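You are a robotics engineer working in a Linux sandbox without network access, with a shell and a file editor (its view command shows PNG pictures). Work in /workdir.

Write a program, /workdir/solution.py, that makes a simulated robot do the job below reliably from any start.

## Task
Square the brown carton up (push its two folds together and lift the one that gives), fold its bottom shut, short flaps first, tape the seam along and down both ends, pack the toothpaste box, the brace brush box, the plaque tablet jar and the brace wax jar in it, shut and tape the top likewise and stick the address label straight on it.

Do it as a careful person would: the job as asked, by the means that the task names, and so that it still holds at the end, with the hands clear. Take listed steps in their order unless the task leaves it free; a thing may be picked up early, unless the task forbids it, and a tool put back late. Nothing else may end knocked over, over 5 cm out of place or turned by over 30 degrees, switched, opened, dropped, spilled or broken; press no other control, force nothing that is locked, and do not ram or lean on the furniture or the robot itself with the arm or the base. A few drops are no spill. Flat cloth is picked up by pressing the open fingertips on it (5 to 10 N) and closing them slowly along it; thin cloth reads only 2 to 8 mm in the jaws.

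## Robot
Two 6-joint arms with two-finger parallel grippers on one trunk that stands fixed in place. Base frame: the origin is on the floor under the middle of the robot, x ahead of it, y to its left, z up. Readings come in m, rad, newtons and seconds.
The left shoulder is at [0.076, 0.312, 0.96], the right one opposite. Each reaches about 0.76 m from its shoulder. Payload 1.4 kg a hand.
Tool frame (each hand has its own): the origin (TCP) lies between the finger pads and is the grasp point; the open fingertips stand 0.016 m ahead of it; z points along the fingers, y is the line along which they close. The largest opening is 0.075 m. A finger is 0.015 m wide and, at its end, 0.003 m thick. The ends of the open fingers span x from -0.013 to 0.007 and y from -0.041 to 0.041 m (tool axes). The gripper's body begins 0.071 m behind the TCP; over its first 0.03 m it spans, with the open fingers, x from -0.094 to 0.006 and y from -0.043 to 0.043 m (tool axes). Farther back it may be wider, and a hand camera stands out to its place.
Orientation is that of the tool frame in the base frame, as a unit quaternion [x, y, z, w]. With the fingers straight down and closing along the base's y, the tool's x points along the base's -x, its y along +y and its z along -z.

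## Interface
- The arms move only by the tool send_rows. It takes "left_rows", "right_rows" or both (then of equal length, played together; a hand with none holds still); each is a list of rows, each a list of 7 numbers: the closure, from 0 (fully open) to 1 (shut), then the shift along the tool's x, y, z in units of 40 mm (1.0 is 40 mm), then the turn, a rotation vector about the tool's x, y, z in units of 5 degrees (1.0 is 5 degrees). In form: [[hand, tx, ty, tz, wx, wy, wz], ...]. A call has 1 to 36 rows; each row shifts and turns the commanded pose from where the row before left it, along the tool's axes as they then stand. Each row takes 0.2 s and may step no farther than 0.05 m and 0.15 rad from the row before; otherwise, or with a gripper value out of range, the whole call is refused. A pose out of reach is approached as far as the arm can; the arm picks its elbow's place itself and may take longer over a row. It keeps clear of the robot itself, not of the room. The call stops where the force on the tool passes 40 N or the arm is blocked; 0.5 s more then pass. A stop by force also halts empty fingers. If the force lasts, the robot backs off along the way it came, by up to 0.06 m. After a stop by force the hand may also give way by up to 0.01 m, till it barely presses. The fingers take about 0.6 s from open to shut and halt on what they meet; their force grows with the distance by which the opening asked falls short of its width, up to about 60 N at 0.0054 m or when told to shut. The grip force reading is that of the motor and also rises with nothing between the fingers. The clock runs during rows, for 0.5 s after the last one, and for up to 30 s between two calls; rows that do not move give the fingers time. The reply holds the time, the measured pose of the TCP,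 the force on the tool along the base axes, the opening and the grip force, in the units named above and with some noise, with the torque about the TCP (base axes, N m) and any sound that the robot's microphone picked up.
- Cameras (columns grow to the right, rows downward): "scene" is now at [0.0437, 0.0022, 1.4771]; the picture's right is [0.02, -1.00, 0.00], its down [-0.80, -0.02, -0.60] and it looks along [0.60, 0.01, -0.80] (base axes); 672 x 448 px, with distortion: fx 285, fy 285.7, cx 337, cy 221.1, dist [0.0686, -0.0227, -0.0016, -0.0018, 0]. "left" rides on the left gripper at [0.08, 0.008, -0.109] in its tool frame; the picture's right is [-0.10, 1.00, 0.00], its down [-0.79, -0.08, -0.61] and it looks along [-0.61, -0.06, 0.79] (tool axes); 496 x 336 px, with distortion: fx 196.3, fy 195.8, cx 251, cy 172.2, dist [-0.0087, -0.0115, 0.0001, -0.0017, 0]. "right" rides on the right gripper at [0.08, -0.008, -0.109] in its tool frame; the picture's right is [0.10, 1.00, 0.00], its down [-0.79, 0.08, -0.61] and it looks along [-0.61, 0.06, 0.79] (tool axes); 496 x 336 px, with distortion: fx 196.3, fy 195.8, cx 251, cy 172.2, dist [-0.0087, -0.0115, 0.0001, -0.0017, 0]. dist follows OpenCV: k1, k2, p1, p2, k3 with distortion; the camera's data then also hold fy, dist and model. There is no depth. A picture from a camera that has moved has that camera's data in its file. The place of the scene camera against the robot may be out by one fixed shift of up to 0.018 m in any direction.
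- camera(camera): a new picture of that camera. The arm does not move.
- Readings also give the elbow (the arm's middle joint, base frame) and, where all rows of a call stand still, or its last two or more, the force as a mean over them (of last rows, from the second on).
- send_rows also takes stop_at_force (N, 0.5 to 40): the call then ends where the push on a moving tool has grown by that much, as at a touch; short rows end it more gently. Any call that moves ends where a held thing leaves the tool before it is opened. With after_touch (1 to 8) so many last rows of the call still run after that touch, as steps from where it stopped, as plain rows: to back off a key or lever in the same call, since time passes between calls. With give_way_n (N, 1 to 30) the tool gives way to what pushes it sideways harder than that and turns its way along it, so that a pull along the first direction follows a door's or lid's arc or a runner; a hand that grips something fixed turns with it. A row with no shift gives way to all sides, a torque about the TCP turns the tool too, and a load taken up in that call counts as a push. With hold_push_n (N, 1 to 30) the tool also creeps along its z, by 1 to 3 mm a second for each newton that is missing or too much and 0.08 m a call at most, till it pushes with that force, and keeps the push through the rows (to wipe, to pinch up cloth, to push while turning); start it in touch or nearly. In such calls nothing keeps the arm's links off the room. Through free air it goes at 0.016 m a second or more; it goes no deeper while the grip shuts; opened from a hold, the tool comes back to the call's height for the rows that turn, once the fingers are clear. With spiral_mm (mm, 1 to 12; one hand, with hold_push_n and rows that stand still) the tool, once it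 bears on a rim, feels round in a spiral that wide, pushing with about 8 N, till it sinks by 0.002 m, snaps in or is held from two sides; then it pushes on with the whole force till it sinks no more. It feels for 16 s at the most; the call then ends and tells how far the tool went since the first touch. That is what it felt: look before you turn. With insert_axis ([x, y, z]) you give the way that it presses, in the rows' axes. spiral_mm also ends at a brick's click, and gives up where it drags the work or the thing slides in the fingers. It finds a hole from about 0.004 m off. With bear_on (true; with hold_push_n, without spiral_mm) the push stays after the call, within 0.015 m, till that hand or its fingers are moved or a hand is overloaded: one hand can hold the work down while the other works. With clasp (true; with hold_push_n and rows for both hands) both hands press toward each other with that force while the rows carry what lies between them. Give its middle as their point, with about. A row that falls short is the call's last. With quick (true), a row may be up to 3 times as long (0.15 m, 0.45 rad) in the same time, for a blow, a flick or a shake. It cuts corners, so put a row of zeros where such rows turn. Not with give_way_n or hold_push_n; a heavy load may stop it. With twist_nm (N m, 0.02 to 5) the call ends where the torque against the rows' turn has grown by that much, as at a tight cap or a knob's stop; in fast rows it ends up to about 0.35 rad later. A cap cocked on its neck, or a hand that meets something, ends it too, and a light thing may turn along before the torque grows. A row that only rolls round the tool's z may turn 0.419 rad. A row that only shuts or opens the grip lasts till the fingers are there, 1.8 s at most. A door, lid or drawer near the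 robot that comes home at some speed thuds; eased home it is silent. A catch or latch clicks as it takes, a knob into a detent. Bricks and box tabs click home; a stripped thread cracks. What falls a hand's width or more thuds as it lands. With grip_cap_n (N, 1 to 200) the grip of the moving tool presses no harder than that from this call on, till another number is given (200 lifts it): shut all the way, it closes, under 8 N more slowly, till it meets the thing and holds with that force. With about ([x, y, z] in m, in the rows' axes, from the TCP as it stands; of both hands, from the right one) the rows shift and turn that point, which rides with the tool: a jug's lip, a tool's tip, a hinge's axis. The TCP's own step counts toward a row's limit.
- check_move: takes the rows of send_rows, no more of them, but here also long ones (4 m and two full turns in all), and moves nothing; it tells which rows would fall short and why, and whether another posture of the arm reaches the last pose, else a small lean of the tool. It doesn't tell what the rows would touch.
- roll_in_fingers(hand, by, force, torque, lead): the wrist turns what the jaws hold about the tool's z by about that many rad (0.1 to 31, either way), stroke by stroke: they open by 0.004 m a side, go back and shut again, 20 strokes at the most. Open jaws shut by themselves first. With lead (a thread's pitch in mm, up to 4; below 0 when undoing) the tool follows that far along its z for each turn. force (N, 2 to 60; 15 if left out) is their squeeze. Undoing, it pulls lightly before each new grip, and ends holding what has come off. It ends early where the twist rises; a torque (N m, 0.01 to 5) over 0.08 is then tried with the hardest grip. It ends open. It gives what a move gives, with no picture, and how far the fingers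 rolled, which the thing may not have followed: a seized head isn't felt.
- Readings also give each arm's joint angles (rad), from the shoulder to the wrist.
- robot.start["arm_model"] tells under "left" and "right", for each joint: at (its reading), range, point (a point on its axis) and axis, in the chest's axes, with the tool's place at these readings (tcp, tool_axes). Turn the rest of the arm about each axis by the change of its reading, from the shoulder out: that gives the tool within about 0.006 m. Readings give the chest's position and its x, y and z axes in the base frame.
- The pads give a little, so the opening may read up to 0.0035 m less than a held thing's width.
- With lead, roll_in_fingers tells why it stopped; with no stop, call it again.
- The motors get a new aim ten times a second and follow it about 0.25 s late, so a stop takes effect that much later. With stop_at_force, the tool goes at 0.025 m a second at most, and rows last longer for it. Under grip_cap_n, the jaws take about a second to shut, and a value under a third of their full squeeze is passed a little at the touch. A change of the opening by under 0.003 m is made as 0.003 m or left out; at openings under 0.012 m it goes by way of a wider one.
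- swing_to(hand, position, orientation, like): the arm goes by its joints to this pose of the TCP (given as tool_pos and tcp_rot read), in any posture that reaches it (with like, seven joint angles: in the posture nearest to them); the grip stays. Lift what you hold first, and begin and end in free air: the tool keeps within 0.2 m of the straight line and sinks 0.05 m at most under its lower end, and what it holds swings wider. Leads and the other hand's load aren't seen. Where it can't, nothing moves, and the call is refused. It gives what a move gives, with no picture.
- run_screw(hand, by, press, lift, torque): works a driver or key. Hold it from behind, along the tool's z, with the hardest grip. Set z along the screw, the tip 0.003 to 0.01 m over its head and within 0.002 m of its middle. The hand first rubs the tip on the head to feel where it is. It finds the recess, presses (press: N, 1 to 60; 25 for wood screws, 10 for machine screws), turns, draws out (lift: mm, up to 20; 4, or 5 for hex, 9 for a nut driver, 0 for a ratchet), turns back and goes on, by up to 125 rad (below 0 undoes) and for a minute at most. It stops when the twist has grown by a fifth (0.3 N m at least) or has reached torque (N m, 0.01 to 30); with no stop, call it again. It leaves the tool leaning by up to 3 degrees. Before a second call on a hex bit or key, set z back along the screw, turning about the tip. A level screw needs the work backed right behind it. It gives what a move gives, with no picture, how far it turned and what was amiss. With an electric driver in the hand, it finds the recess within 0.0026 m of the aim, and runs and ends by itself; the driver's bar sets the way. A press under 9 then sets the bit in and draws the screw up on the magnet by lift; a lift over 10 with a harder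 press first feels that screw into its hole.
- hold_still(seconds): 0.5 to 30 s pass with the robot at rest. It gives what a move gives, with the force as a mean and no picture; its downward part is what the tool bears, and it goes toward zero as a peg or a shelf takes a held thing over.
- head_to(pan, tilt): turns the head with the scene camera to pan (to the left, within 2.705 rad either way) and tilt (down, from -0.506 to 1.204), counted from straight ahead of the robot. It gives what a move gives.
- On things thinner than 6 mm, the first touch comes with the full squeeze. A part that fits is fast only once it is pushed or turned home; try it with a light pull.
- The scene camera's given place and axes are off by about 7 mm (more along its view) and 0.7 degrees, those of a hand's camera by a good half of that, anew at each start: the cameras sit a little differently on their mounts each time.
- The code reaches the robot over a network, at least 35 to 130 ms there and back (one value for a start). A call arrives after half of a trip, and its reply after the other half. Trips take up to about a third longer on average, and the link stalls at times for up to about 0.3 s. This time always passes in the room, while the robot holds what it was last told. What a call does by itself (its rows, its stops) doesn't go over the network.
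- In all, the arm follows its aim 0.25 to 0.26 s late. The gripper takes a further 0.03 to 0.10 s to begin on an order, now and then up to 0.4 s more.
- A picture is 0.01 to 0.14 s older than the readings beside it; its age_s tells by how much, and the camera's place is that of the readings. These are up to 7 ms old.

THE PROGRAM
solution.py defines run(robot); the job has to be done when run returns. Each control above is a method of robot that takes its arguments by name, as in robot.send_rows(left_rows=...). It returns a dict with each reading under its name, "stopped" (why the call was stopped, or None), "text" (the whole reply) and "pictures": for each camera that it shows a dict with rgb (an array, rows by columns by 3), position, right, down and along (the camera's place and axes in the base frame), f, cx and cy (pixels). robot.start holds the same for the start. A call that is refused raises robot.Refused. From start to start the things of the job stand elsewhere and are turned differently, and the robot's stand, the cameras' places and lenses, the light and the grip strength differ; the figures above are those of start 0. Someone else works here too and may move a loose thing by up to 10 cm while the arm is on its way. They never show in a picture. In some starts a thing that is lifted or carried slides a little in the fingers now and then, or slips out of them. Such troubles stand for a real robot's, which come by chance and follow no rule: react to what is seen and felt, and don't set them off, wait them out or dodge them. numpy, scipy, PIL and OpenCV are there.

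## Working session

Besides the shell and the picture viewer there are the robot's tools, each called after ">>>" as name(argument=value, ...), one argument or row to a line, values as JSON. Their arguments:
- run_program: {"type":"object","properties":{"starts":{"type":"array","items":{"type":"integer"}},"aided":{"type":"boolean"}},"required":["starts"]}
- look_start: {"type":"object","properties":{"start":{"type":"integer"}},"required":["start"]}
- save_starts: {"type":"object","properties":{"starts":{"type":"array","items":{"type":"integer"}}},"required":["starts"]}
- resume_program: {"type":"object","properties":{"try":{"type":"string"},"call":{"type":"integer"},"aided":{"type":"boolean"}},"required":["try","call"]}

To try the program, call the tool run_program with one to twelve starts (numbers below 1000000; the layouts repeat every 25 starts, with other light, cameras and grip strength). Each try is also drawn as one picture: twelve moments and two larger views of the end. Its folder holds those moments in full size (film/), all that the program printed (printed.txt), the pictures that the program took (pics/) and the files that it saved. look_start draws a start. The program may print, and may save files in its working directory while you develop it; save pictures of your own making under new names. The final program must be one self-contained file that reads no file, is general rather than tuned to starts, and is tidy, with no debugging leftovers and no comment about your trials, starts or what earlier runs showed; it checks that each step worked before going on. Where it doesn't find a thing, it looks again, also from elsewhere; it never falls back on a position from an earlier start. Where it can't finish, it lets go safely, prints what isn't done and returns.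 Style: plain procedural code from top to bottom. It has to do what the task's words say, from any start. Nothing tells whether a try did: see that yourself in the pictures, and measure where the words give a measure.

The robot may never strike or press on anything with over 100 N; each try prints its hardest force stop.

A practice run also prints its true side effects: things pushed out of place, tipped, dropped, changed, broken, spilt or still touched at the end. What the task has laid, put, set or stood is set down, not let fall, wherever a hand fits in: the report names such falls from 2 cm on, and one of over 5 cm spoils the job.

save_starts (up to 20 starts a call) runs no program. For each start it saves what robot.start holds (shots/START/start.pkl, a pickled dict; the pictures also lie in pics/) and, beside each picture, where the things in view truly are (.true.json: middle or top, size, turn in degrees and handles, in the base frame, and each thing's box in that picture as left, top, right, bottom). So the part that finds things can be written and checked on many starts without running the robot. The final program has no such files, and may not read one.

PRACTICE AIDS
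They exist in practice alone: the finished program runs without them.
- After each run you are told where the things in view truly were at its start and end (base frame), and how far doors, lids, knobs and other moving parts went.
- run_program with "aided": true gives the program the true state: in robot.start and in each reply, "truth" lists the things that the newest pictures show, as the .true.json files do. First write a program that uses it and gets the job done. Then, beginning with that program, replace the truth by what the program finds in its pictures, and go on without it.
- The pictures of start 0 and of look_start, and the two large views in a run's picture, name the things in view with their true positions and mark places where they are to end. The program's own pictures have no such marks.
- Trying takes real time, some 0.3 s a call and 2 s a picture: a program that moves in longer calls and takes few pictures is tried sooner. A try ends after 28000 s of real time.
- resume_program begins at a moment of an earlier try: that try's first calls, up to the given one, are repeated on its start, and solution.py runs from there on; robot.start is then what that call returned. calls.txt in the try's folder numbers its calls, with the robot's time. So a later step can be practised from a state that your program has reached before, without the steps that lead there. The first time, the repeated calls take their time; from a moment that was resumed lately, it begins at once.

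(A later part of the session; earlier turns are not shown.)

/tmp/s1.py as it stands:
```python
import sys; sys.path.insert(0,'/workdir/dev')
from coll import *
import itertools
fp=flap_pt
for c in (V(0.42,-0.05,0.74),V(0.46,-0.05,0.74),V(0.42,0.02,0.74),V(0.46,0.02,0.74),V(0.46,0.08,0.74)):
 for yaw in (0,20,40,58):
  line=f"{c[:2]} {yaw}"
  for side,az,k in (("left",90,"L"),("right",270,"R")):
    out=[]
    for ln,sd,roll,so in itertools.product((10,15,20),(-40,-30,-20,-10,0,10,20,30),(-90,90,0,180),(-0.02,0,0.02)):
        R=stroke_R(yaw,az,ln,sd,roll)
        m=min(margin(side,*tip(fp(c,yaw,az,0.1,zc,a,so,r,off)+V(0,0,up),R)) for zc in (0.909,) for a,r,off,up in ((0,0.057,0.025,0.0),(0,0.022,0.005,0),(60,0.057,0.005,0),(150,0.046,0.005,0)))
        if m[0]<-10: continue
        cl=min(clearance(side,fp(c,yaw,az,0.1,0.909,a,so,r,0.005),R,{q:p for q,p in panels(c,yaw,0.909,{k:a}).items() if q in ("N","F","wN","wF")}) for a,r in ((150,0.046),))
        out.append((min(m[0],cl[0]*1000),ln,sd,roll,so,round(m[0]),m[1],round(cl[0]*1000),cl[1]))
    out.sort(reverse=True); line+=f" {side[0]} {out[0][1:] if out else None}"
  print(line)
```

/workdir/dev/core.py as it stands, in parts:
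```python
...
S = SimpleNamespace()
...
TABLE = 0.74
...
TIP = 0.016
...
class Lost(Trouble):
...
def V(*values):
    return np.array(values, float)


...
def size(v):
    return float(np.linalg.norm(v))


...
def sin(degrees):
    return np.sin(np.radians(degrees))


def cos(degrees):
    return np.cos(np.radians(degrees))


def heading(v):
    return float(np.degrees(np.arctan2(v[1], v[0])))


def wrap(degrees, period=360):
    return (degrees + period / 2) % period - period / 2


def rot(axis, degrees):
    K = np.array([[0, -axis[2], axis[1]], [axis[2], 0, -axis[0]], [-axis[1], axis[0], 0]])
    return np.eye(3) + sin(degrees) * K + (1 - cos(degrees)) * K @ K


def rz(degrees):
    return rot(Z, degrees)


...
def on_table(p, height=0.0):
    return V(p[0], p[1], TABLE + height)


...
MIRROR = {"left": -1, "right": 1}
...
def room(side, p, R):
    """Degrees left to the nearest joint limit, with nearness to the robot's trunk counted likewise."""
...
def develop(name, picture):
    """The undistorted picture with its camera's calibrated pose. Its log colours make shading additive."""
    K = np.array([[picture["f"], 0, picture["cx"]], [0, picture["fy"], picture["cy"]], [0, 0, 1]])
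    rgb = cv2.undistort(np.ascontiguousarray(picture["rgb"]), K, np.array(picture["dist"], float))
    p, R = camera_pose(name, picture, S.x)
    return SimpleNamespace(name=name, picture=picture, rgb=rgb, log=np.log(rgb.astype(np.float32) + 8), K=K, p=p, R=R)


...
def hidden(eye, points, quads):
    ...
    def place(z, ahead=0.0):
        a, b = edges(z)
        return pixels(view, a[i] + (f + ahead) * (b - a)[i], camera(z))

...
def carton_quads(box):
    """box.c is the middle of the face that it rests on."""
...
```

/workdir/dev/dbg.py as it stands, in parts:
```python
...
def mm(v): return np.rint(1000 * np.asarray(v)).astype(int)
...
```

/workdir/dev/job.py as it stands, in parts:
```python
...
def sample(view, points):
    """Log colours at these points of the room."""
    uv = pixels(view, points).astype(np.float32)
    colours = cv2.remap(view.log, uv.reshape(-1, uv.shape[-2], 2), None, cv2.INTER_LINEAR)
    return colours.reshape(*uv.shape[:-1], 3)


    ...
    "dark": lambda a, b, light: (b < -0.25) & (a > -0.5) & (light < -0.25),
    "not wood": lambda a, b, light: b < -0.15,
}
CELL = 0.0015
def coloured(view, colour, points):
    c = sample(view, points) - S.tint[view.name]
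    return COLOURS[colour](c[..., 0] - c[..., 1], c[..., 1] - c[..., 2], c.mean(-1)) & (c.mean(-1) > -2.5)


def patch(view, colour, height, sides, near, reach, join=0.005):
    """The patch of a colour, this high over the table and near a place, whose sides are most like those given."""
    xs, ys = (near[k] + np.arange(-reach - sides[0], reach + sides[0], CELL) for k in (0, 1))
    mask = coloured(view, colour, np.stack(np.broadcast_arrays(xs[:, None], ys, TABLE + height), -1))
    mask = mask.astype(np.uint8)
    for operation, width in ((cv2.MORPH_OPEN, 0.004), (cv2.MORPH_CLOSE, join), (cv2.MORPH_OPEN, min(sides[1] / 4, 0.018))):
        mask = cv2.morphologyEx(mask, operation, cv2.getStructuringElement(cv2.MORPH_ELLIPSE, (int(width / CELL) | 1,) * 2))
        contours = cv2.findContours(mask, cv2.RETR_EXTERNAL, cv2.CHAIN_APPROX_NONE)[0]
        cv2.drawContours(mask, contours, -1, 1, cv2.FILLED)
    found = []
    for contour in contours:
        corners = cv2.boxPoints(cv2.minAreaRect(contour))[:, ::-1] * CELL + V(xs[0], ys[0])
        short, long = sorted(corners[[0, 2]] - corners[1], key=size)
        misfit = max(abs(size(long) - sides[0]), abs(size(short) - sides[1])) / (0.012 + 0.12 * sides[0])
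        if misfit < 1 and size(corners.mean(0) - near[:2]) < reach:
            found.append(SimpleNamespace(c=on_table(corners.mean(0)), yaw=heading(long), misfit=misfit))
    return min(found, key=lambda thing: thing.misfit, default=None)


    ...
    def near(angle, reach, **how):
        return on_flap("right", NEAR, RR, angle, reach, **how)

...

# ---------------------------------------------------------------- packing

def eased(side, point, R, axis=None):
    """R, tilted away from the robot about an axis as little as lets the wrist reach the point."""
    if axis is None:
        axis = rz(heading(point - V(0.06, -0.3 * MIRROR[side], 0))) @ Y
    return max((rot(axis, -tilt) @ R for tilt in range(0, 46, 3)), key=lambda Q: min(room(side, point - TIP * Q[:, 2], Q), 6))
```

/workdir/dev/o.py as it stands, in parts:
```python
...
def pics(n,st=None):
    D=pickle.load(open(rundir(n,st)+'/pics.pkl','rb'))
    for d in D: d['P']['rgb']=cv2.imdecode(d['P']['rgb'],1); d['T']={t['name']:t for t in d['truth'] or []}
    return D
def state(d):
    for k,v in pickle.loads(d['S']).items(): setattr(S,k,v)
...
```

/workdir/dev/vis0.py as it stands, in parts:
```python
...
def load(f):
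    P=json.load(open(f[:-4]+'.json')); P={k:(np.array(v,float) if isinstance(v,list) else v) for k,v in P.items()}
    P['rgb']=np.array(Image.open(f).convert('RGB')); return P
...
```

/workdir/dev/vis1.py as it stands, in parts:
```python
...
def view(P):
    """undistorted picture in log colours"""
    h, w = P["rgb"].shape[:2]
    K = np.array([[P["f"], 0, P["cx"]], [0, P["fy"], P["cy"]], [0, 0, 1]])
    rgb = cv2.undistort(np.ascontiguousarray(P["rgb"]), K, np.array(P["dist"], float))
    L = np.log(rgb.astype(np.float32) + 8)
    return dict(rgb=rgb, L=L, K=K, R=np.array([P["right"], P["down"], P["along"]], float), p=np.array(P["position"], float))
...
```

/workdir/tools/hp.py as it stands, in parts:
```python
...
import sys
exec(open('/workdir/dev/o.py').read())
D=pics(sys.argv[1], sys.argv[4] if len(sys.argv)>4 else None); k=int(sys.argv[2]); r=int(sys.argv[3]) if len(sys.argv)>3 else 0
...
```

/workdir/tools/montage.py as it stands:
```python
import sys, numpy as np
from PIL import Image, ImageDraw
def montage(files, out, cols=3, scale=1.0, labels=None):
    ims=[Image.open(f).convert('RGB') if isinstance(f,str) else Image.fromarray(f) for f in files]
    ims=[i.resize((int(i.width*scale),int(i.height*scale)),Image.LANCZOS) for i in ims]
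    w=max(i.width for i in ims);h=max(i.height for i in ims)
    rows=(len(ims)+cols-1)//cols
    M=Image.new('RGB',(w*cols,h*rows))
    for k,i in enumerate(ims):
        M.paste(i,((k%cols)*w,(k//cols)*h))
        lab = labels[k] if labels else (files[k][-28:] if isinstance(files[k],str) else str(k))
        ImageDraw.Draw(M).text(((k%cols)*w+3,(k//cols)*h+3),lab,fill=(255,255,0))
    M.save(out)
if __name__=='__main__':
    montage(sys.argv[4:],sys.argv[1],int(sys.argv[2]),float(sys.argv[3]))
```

```bash
cd /workdir; python3 -c "
import json
for t in json.load(open('shots/1/pics/000_scene.true.json')) if 0 else []: print(t)
"; ls shots | head -30; ls shots/1 shots/1/pics
```

```text
0
1
10
11
12
13
14
15
16
17
18
19
2
3
4
5
6
7
8
9
shots/1:
pics
start.pkl

shots/1/pics:
000_left.json
000_left.png
000_left.true.json
000_right.json
000_right.png
000_right.true.json
000_scene.json
000_scene.png
000_scene.true.json
```

```bash
cd /workdir && python3 -c "
exec(open('dev/o.py').read())
D=pics(78)
for k,t in D[-5]['T'].items(): print(k, {a:(np.round(b,3).tolist() if not isinstance(b,str) and b is not None and not isinstance(b,dict) else b) for a,b in t.items() if a not in('name',)})
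montage([d['P']['rgb'] for d in D[-4:]],'/workdir/tmp/m.png',2,1.5)
" 2>&1 | cut -c1-260
```

```text
brown carton {'centre': [0.488, 0.02, 0.792], 'size': [0.2, 0.101, 0.004], 'yaw': -81.0, 'tilt': 90, 'foot_top_z': [0.742, 0.843]}
toothpaste box {'centre': [0.559, 0.249, 0.759], 'size': [0.125, 0.036, 0.03], 'yaw': -91.0, 'tilt': 0, 'foot_top_z': [0.744, 0.774]}
brown carton inside {'top': [0.418, 0.008, 0.748], 'size': [0.188, 0.128], 'yaw': -81.0}
brace brush box {'centre': [0.476, 0.251, 0.755], 'size': [0.09, 0.045, 0.022], 'yaw': -91.0, 'tilt': 0, 'foot_top_z': [0.744, 0.766]}
plaque tablet jar {'centre': [0.382, 0.292, 0.764], 'size': [0.038, 0.038, 0.04], 'yaw': -91.0, 'tilt': 0, 'foot_top_z': [0.744, 0.784]}
brace wax jar {'centre': [0.381, 0.214, 0.76], 'size': [0.042, 0.042, 0.032], 'yaw': -91.0, 'tilt': 0, 'foot_top_z': [0.744, 0.776]}
address label {'centre': [0.452, -0.475, 0.815], 'size': [0.066, 0.102, 0.0], 'yaw': -99.0, 'tilt': 0, 'foot_top_z': [0.814, 0.816]}
brown carton left top flap {'centre': [0.401, 0.105, 0.875], 'handles': [[0.402, 0.105, 0.902]], 'moves': 'turns', 'axis': [0.98, 0.21, 0.0], 'pivot': [0.401, 0.106, 0.839], 'now': 0.6, 'shut_open': [90.0, 0.0]}
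brown carton back top flap {'centre': [0.349, -0.01, 0.879], 'handles': [[0.349, -0.01, 0.906]], 'moves': 'turns', 'axis': [-0.16, 0.99, 0.0], 'pivot': [0.348, -0.01, 0.843], 'now': 1.3, 'shut_open': [90.0, 0.0]}
brown carton right top flap {'centre': [0.435, -0.095, 0.875], 'handles': [[0.435, -0.095, 0.902]], 'moves': 'turns', 'axis': [-0.98, -0.21, 0.0], 'pivot': [0.435, -0.095, 0.839], 'now': 0.0, 'shut_open': [90.0, 0.0]}
brown carton front top flap {'centre': [0.491, 0.02, 0.879], 'handles': [[0.492, 0.021, 0.906]], 'moves': 'turns', 'axis': [0.16, -0.99, 0.0], 'pivot': [0.488, 0.02, 0.843], 'now': -3.8, 'shut_open': [90.0, 0.0]}
brown carton left wall {'centre': [0.401, 0.106, 0.792], 'moves': 'turns', 'axis': [0.0, 0.0, -1.0], 'pivot': [0.333, 0.089, 0.792], 'now': 87.2, 'shut_open': [90.0, 0.0]}
brown carton back wall {'centre': [0.348, -0.01, 0.792], 'moves': 'turns', 'axis': [0.0, 0.0, -1.0], 'pivot': [0.366, -0.108, 0.792], 'now': 92.8, 'shut_open': [90.0, 0.0]}
brown carton right wall {'centre': [0.435, -0.095, 0.792], 'moves': 'turns', 'axis': [0.0, 0.0, -1.0], 'pivot': [0.503, -0.079, 0.792], 'now': 87.2, 'shut_open': [90.0, 0.0]}
brown carton left bottom flap {'centre': [0.409, 0.071, 0.746], 'handles': [[0.393, 0.039, 0.746]], 'moves': 'turns', 'axis': [-0.98, -0.21, 0.0], 'pivot': [0.401, 0.106, 0.746], 'now': 90.0, 'shut_open': [90.0, 0.0]}
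brown carton right bottom flap {'centre': [0.427, -0.06, 0.746], 'handles': [[0.443, -0.029, 0.746]], 'moves': 'turns', 'axis': [0.98, 0.21, 0.0], 'pivot': [0.435, -0.095, 0.746], 'now': 90.0, 'shut_open': [90.0, 0.0]}
```

View /workdir/tmp/m.png

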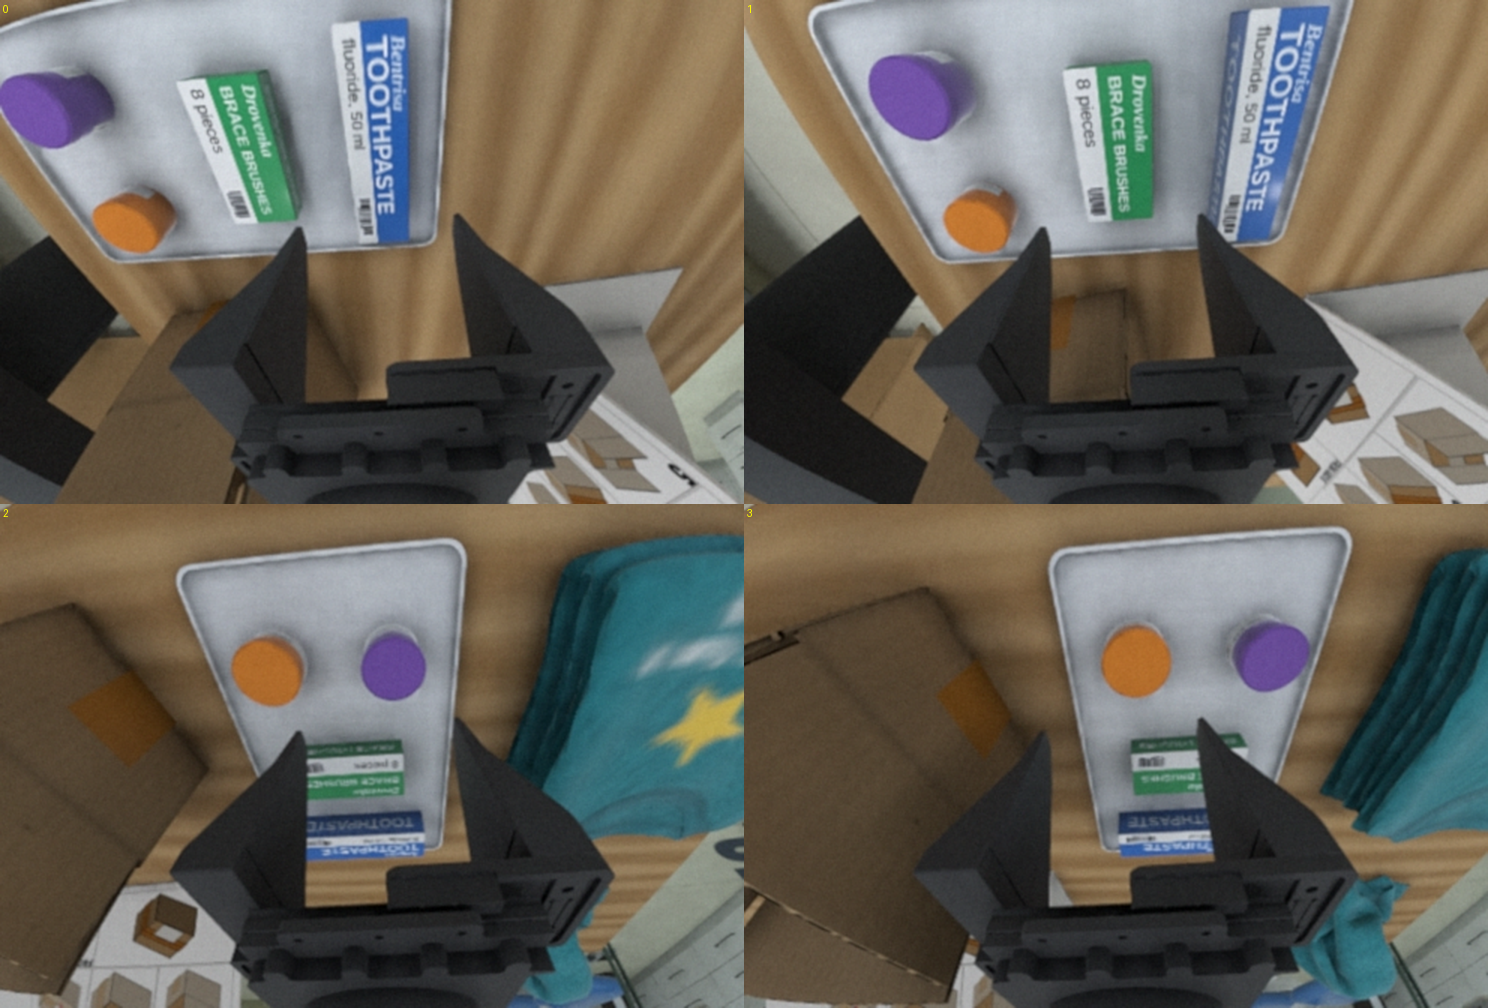

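```bash
cd /workdir && python3 - <<'E'
s=open('dev/job.py').read()
s=s.replace('''    "not wood": lambda a, b, light: b < -0.15,
''','''    "white": lambda a, b, light: (b < -0.15) & (light > 0.25),
    "not wood": lambda a, b, light: b < -0.15,
''')
s=s.replace('''def patch(view, colour, height, sides, near, reach, join=0.005):
    """The patch of a colour, this high over the table and near a place, whose sides are most like those given."""
    xs, ys = (near[k] + np.arange(-reach - sides[0], reach + sides[0], CELL) for k in (0, 1))
    mask = coloured(view, colour, np.stack(np.broadcast_arrays(xs[:, None], ys, TABLE + height), -1))
    mask = mask.astype(np.uint8)
    for operation, width in ((cv2.MORPH_OPEN, 0.004), (cv2.MORPH_CLOSE, join), (cv2.MORPH_OPEN, min(sides[1] / 4, 0.018))):
        mask = cv2.morphologyEx(mask, operation, cv2.getStructuringElement(cv2.MORPH_ELLIPSE, (int(width / CELL) | 1,) * 2))
''','''def colour_map(view, colour, height, middle, half):
    """Where a level square shows the colour, with x along the columns, and the place of its first cell."""
    xs, ys = middle[:2, None] + np.arange(-half, half, CELL)
    points = np.stack(np.broadcast_arrays(xs, ys[:, None], TABLE + height), -1)
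    return coloured(view, colour, points).astype(np.uint8), points[0, 0, :2]


def morphed(mask, operation, width):
    return cv2.morphologyEx(mask, operation, cv2.getStructuringElement(cv2.MORPH_ELLIPSE, (int(width / CELL) | 1,) * 2))


def patch(view, colour, height, sides, near, reach, join=0.005):
    """The patch of a colour, this high over the table and near a place, whose sides are most like those given."""
    mask, origin = colour_map(view, colour, height, near, reach + sides[0])
    for operation, width in ((cv2.MORPH_OPEN, 0.004), (cv2.MORPH_CLOSE, join), (cv2.MORPH_OPEN, min(sides[1] / 4, 0.018))):
        mask = morphed(mask, operation, width)
''')
s=s.replace('''cv2.boxPoints(cv2.minAreaRect(contour))[:, ::-1] * CELL + V(xs[0], ys[0])''','''cv2.boxPoints(cv2.minAreaRect(contour)) * CELL + origin''')
i=s.index('# ---------------------------------------------------------------- packing')
s=s[:i]+'''# ---------------------------------------------------------------- packing

def article(name, colour, sides, off_middle, place, hand):
    """A thing to pack: how far off its middle it is gripped, and where the fingertips let it go, and how they point."""
    return SimpleNamespace(name=name, colour=colour, sides=V(*sides), off_middle=off_middle, place=place, hand=hand)


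# The boxes lie across the carton and the jars stand near its middle, where the short flaps swing clear of them.
ITEMS = (article("toothpaste box", "blue", (0.125, 0.036, 0.03), 0.035, (-0.034, -0.014, 0.045), (0, 0, 0)),
         article("brace brush box", "green", (0.09, 0.045, 0.022), 0.027, (-0.037, -0.06, 0.048), (0, 0, 16)),
         article("plaque tablet jar", "purple", (0.038, 0.038, 0.04), 0, (-0.037, 0.028, 0.046), (0, 0, 0)),
         article("brace wax jar", "orange", (0.042, 0.042, 0.032), 0, (0.022, 0.031, 0.05), (-90, 5, -8)))
SQUARE = np.array([(-0.5, -0.5), (0.5, -0.5), (0.5, 0.5), (-0.5, 0.5)])
DISC = np.array([(cos(a) / 2, sin(a) / 2) for a in range(0, 360, 20)])


def postures(item):
    """How an item may rest: its sides, its outline, the outline of its top's coloured part, and the yaws to try."""
    length, width, height = item.sides
    if item.off_middle:
        return [(item.sides, SQUARE, SQUARE * (1, 0.58) + (0, 0.21), range(0, 360, 3)),
                (V(length, height, width), SQUARE, SQUARE, range(0, 180, 3))]
    return [(item.sides, DISC, DISC, [0]), (V(height, width, width), SQUARE, SQUARE, range(0, 180, 10))]


def see_item(view, item, near, reach):
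    """The best match for an item near a place: colour on its top counts for it, colour around its silhouette against."""
    def draw(points, value):
        cv2.fillConvexPoly(template, cv2.convexHull(np.rint(16 * (points / CELL + half)).astype(np.int32)), value, shift=4)

    mask, origin = colour_map(view, item.colour, item.sides[2], near, reach + item.sides[0])
    mask = morphed(morphed(mask, cv2.MORPH_CLOSE, 0.006), cv2.MORPH_OPEN, 0.007)
    stats, middles = cv2.connectedComponentsWithStats(morphed(mask, cv2.MORPH_CLOSE, 0.022))[2:]
    half, found = int(item.sides[0] / 2 / CELL) + 14, []
    for area, middle in zip(stats[1:, 4] * CELL ** 2 / item.sides[:2].prod(), middles[1:] * CELL + origin):
        if not 0.25 < area < 3.5 or size(middle - near[:2]) > reach:
            continue
        for tipped, (sides, foot, top, yaws) in enumerate(postures(item)):
            height = 0.004 + sides[2]
            mask, first = colour_map(view, item.colour, height, middle, half * CELL + 0.025)
            mask, eye = morphed(mask, cv2.MORPH_CLOSE, 0.006).astype(np.float32), view.p[:2] - middle
            for yaw in yaws:
                template = np.full((2 * half + 1,) * 2, -1, np.float32)
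                rim, face = (points * sides[:2] @ rz(yaw)[:2, :2].T for points in (foot, top))
                draw(np.r_[rim, rim + (eye - rim) * sides[2] / (view.p[2] - TABLE)], 0)
                draw(rim, -1)
                draw(face, 1)
                _, score, _, cell = cv2.minMaxLoc(cv2.matchTemplate(mask, template, cv2.TM_CCORR))
                found.append(SimpleNamespace(c=on_table(first + (V(*cell) + half) * CELL), yaw=yaw, sides=sides, round=len(yaws) == 1,
                                             score=score / (template > 0).sum() - 0.08 * tipped))
    return max((match for match in found if match.score > 0.45), key=lambda match: match.score, default=None)


def eased(side, point, R, axis=None):
    """R, tilted away from the robot about an axis as little as lets the wrist reach the point."""
    if axis is None:
        axis = rz(heading(point - V(0.06, -0.3 * MIRROR[side], 0))) @ Y
    return max((rot(axis, -tilt) @ R for tilt in range(0, 46, 3)), key=lambda Q: min(room(side, point - TIP * Q[:, 2], Q), 6))
'''
open('dev/job.py','w').write(s)
E
cat > tmp/t_items.py <<'E'
exec(open('/workdir/dev/o.py').read())
def rep(v,T,near=None,reach=0.3):
    out=[]
    for it in ITEMS:
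        if it.name not in T: continue
        c=V(*T[it.name]['centre']); t0=time.time(); f=see_item(v,it,c if near is None else near,reach)
        out.append(f"{it.colour}: "+(f"{mm((f.c-c)[:2])} {wrap(f.yaw-T[it.name]['yaw']) if not f.round else 0:.0f} s{f.score:.2f}{'' if (f.sides==it.sides).all() else ' TIPPED'} {time.time()-t0:.1f}s" if f else "none"))
    print(v.name,' | '.join(out))
D=pics(78)
for d in D[-4:]:
    state(d); rep(develop(d['name'],d['P']),d['T'],reach=0.12)
d=[d for d in D if d['name']=='scene'][-1]; state(d); rep(develop('scene',d['P']),d['T'],S.tray.c)
print(glob.glob('/workdir/runs/063*'))
E
python3 tmp/t_items.py; ls tmp | head -50
```

```text
left blue: [15  7] -179 s0.92 0.2s | green: [-2  7] 1 s0.98 0.2s | purple: [7 6] 0 s0.78 0.0s | orange: [ 3 11] 0 s0.88 0.0s
left blue: [-8  6] -2 s0.88 0.2s | green: [13  6] 178 s0.93 0.1s | purple: [-2  8] 0 s0.94 0.0s | orange: [-2 10] 0 s0.83 0.0s
left blue: [-12   8] 1 s0.78 0.2s | green: [-11   7] 1 s0.85 0.1s | purple: [-9  7] 0 s0.90 0.0s | orange: [ 10 -96] -159 s0.83 TIPPED 0.0s
left blue: [-12  -4] -2 s0.61 0.2s | green: [-10   2] -2 s0.59 0.2s | purple: [-9  4] 0 s0.94 0.0s | orange: [-10   6] 0 s0.80 0.0s
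scene blue: [-3  6] 1 s0.88 0.2s | green: [-3  3] 1 s0.98 0.2s | purple: [-4  2] 0 s0.93 0.0s | orange: [-5  0] 0 s0.71 0.0s
['/workdir/runs/063_start4', '/workdir/runs/063_start6', '/workdir/runs/063_start9', '/workdir/runs/063_start7', '/workdir/runs/063_start17', '/workdir/runs/063_start3', '/workdir/runs/063_start15', '/workdir/runs/063_start19', '/workdir/runs/063_start0', '/workdir/runs/063_start8', '/workdir/runs/063_start2', '/workdir/runs/063_start12']
G.npy
a.py
c1.py
c2.py
f1.py
f2.py
m.png
m3.png
m4.png
m5.png
ortho.py
res.pkl
s1.py
t.py
t2.py
t3.py
t_items.py
v1.py
```

```bash
cd /workdir && python3 - <<'E'
s=open('dev/job.py').read()
a=s.index('def postures(item):'); b=s.index('def eased(')
s=s[:a]+'''def postures(item):
    """How an item may rest: its sides, its outline, the outline of its top's coloured part, and its yaw."""
    length, width, height = item.sides
    if item.off_middle:
        return ([(item.sides, SQUARE, SQUARE * (1, 0.58) + (0, 0.21), yaw) for yaw in range(0, 360, 3)]
                + [(V(length, height, width), SQUARE, SQUARE, yaw) for yaw in range(0, 180, 3)])
    return [(item.sides, DISC, DISC, None)] + [(V(height, width, width), SQUARE, SQUARE, yaw) for yaw in range(0, 180, 10)]


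def match_item(view, item, middle, sides, foot, top, yaw):
    """Colour on the item's top counts for a place, colour around its silhouette against it, print on its white strip for it."""
    half, height, G = int(sides[0] / 2 / CELL) + 14, 0.004 + sides[2], rz(yaw or 0)
    mask, origin = colour_map(view, item.colour, height, middle, half * CELL + 0.025)
    rim, face = (points * sides[:2] @ G[:2, :2].T for points in (foot, top))
    silhouette = np.r_[rim, rim + (view.p[:2] - middle - rim) * sides[2] / (view.p[2] - TABLE)]
    template = np.full((2 * half + 1,) * 2, -1, np.float32)
    for points, value in ((silhouette, 0), (rim, -1), (face, 1)):
        cv2.fillConvexPoly(template, cv2.convexHull(np.rint(16 * (points / CELL + half)).astype(np.int32)), value, shift=4)
    _, score, _, cell = cv2.minMaxLoc(cv2.matchTemplate(morphed(mask, cv2.MORPH_CLOSE, 0.006).astype(np.float32), template, cv2.TM_CCORR))
    c = on_table(origin + (V(*cell) + half) * CELL)
    score = score / (template > 0).sum() - 0.1 * (sides is not item.sides)
    if top is not foot:
        strip = c + height * Z + np.linspace(V(-0.45, -0.29, 0), V(0.45, -0.29, 0), 60) * sides @ G.T
        score += min(sample(view, strip).mean(1).std(), 0.2) - 0.1
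    return SimpleNamespace(c=c, yaw=yaw, sides=sides, score=score)


def see_item(view, item, near, reach):
    """The item, if it is to be seen outside the carton near this place."""
    mask, origin = colour_map(view, item.colour, item.sides[2], near, reach + item.sides[0])
    mask = morphed(morphed(mask, cv2.MORPH_CLOSE, 0.006), cv2.MORPH_OPEN, 0.007)
    stats, middles = cv2.connectedComponentsWithStats(morphed(mask, cv2.MORPH_CLOSE, 0.022))[2:]
    found = []
    for area, middle in zip(stats[1:, 4] * CELL ** 2 / item.sides[:2].prod(), middles[1:] * CELL + origin):
        if 0.25 < area < 3.5 and size(middle - near[:2]) < reach and not hidden(view.p, on_table(middle, 0.03)[None], carton_quads(S.box)):
            found += [match_item(view, item, middle, *posture) for posture in postures(item)]
    return max((match for match in found if match.score > 0.45), key=lambda match: match.score, default=None)


'''+s[b:]
open('dev/job.py','w').write(s)
E
cat > tmp/t_items.py <<'E'
exec(open('/workdir/dev/o.py').read())
def rep(v,T,near=None,reach=0.3,tag=''):
    out=[]
    for it in ITEMS:
        if it.name not in T: continue
        c=V(*T[it.name]['centre']); t0=time.time(); f=see_item(v,it,c if near is None else near,reach)
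        out.append(f"{it.colour}: "+(f"{mm((f.c-c)[:2])} {wrap(f.yaw-T[it.name]['yaw']) if f.yaw is not None else 0:.0f} s{f.score:.2f}{'' if (f.sides==it.sides).all() else ' TIPPED'} {time.time()-t0:.1f}s" if f else "none"))
    print(tag,v.name,' | '.join(out))
D=pics(78)
for d in D[-4:]:
    state(d); rep(develop(d['name'],d['P']),d['T'],reach=0.12)
d=[d for d in D if d['name']=='scene'][-1]; state(d); rep(develop('scene',d['P']),d['T'],S.tray.c)
E
python3 tmp/t_items.py; cat tmp/s1.py | head -30
```

```text
 left blue: [0 7] 1 s1.02 0.4s | green: [-2  7] 1 s1.08 0.3s | purple: [7 6] 0 s0.78 0.0s | orange: [ 3 11] 0 s0.88 0.0s
 left blue: [-8  6] -2 s0.96 0.4s | green: [-7  6] 1 s1.03 0.3s | purple: [-2  8] 0 s0.94 0.0s | orange: [-2 10] 0 s0.83 0.0s
 left blue: [-12   8] 1 s0.88 0.5s | green: [-11   7] 1 s0.95 0.4s | purple: [-9  7] 0 s0.90 0.0s | orange: [ 10 -96] -159 s0.81 TIPPED 0.0s
 left blue: [-12  -4] -2 s0.71 0.4s | green: [-10   2] -2 s0.69 0.3s | purple: [-9  4] 0 s0.94 0.0s | orange: [-10   6] 0 s0.80 0.0s
 scene blue: [-3  6] 1 s0.92 0.5s | green: [-3  3] 1 s1.04 0.3s | purple: [-4  2] 0 s0.93 0.0s | orange: [-5  0] 0 s0.71 0.0s
import sys; sys.path.insert(0,'dev')
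from coll import *
import itertools
CS=(V(0.41,-0.05,0),V(0.41,0.0,0),V(0.47,0.03,0),V(0.47,-0.03,0))
for yaw,u in ((30,0.05),(40,0.05)):
 best={}
 for key,side,az in (("F","left",0),("N","right",180)):
  res=[]; s=1 if side=="left" else -1
  opts=itertools.product((-20,-10,0,10),(20,30,40,50),(0,)) if s>0 else itertools.product((20,30,40,50,60),(-30,-15,0,15,30),(-90,0,90))
  for ln,sd,roll in opts:
    R=stroke_R(yaw,az,ln,sd,roll) if s<0 else rz(yaw+270)@rot([1,0,0],-ln)@rot([0,1,0],-sd)@DOWN
    pt=lambda c,zc,a: flap_pt(c,yaw,az,0.07,zc,a,s*u,0.052)
    m=min(margin(side,*tip(pt(c,zc,a),R)) for c in CS for a in (-20,90) for zc in (0.841,0.911))
    cl=min(clearance(side,pt(CS[0],0.911,a),R,panels(CS[0],yaw,0.911,{"N":a,"F":a,"L":90,"R":90}),(key,"w"+key),near=0.05) for a in (0,30,60,90))
    res.append((round(min(m[0],cl[0]*1000)),(round(m[0]),m[1],round(cl[0]*1000),cl[1],ln,sd,roll),[world(side,pt(CS[0],0.911,a),R)[0] for a in (90,)]))
  res.sort(key=lambda r:-r[0]); best[side]=res[:30]
 print(*[r[1] for r in best["left"][:6]])
 out=[]
 for a in best["left"]:
  for b in best["right"]:
    both=hh(a[2][0],b[2][0])*1000
    out.append((round(min(a[0],b[0],both/2)),round(both),a[1],b[1]))
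 out.sort(reverse=True); print(yaw,*out[:5],sep="\n  ")
```

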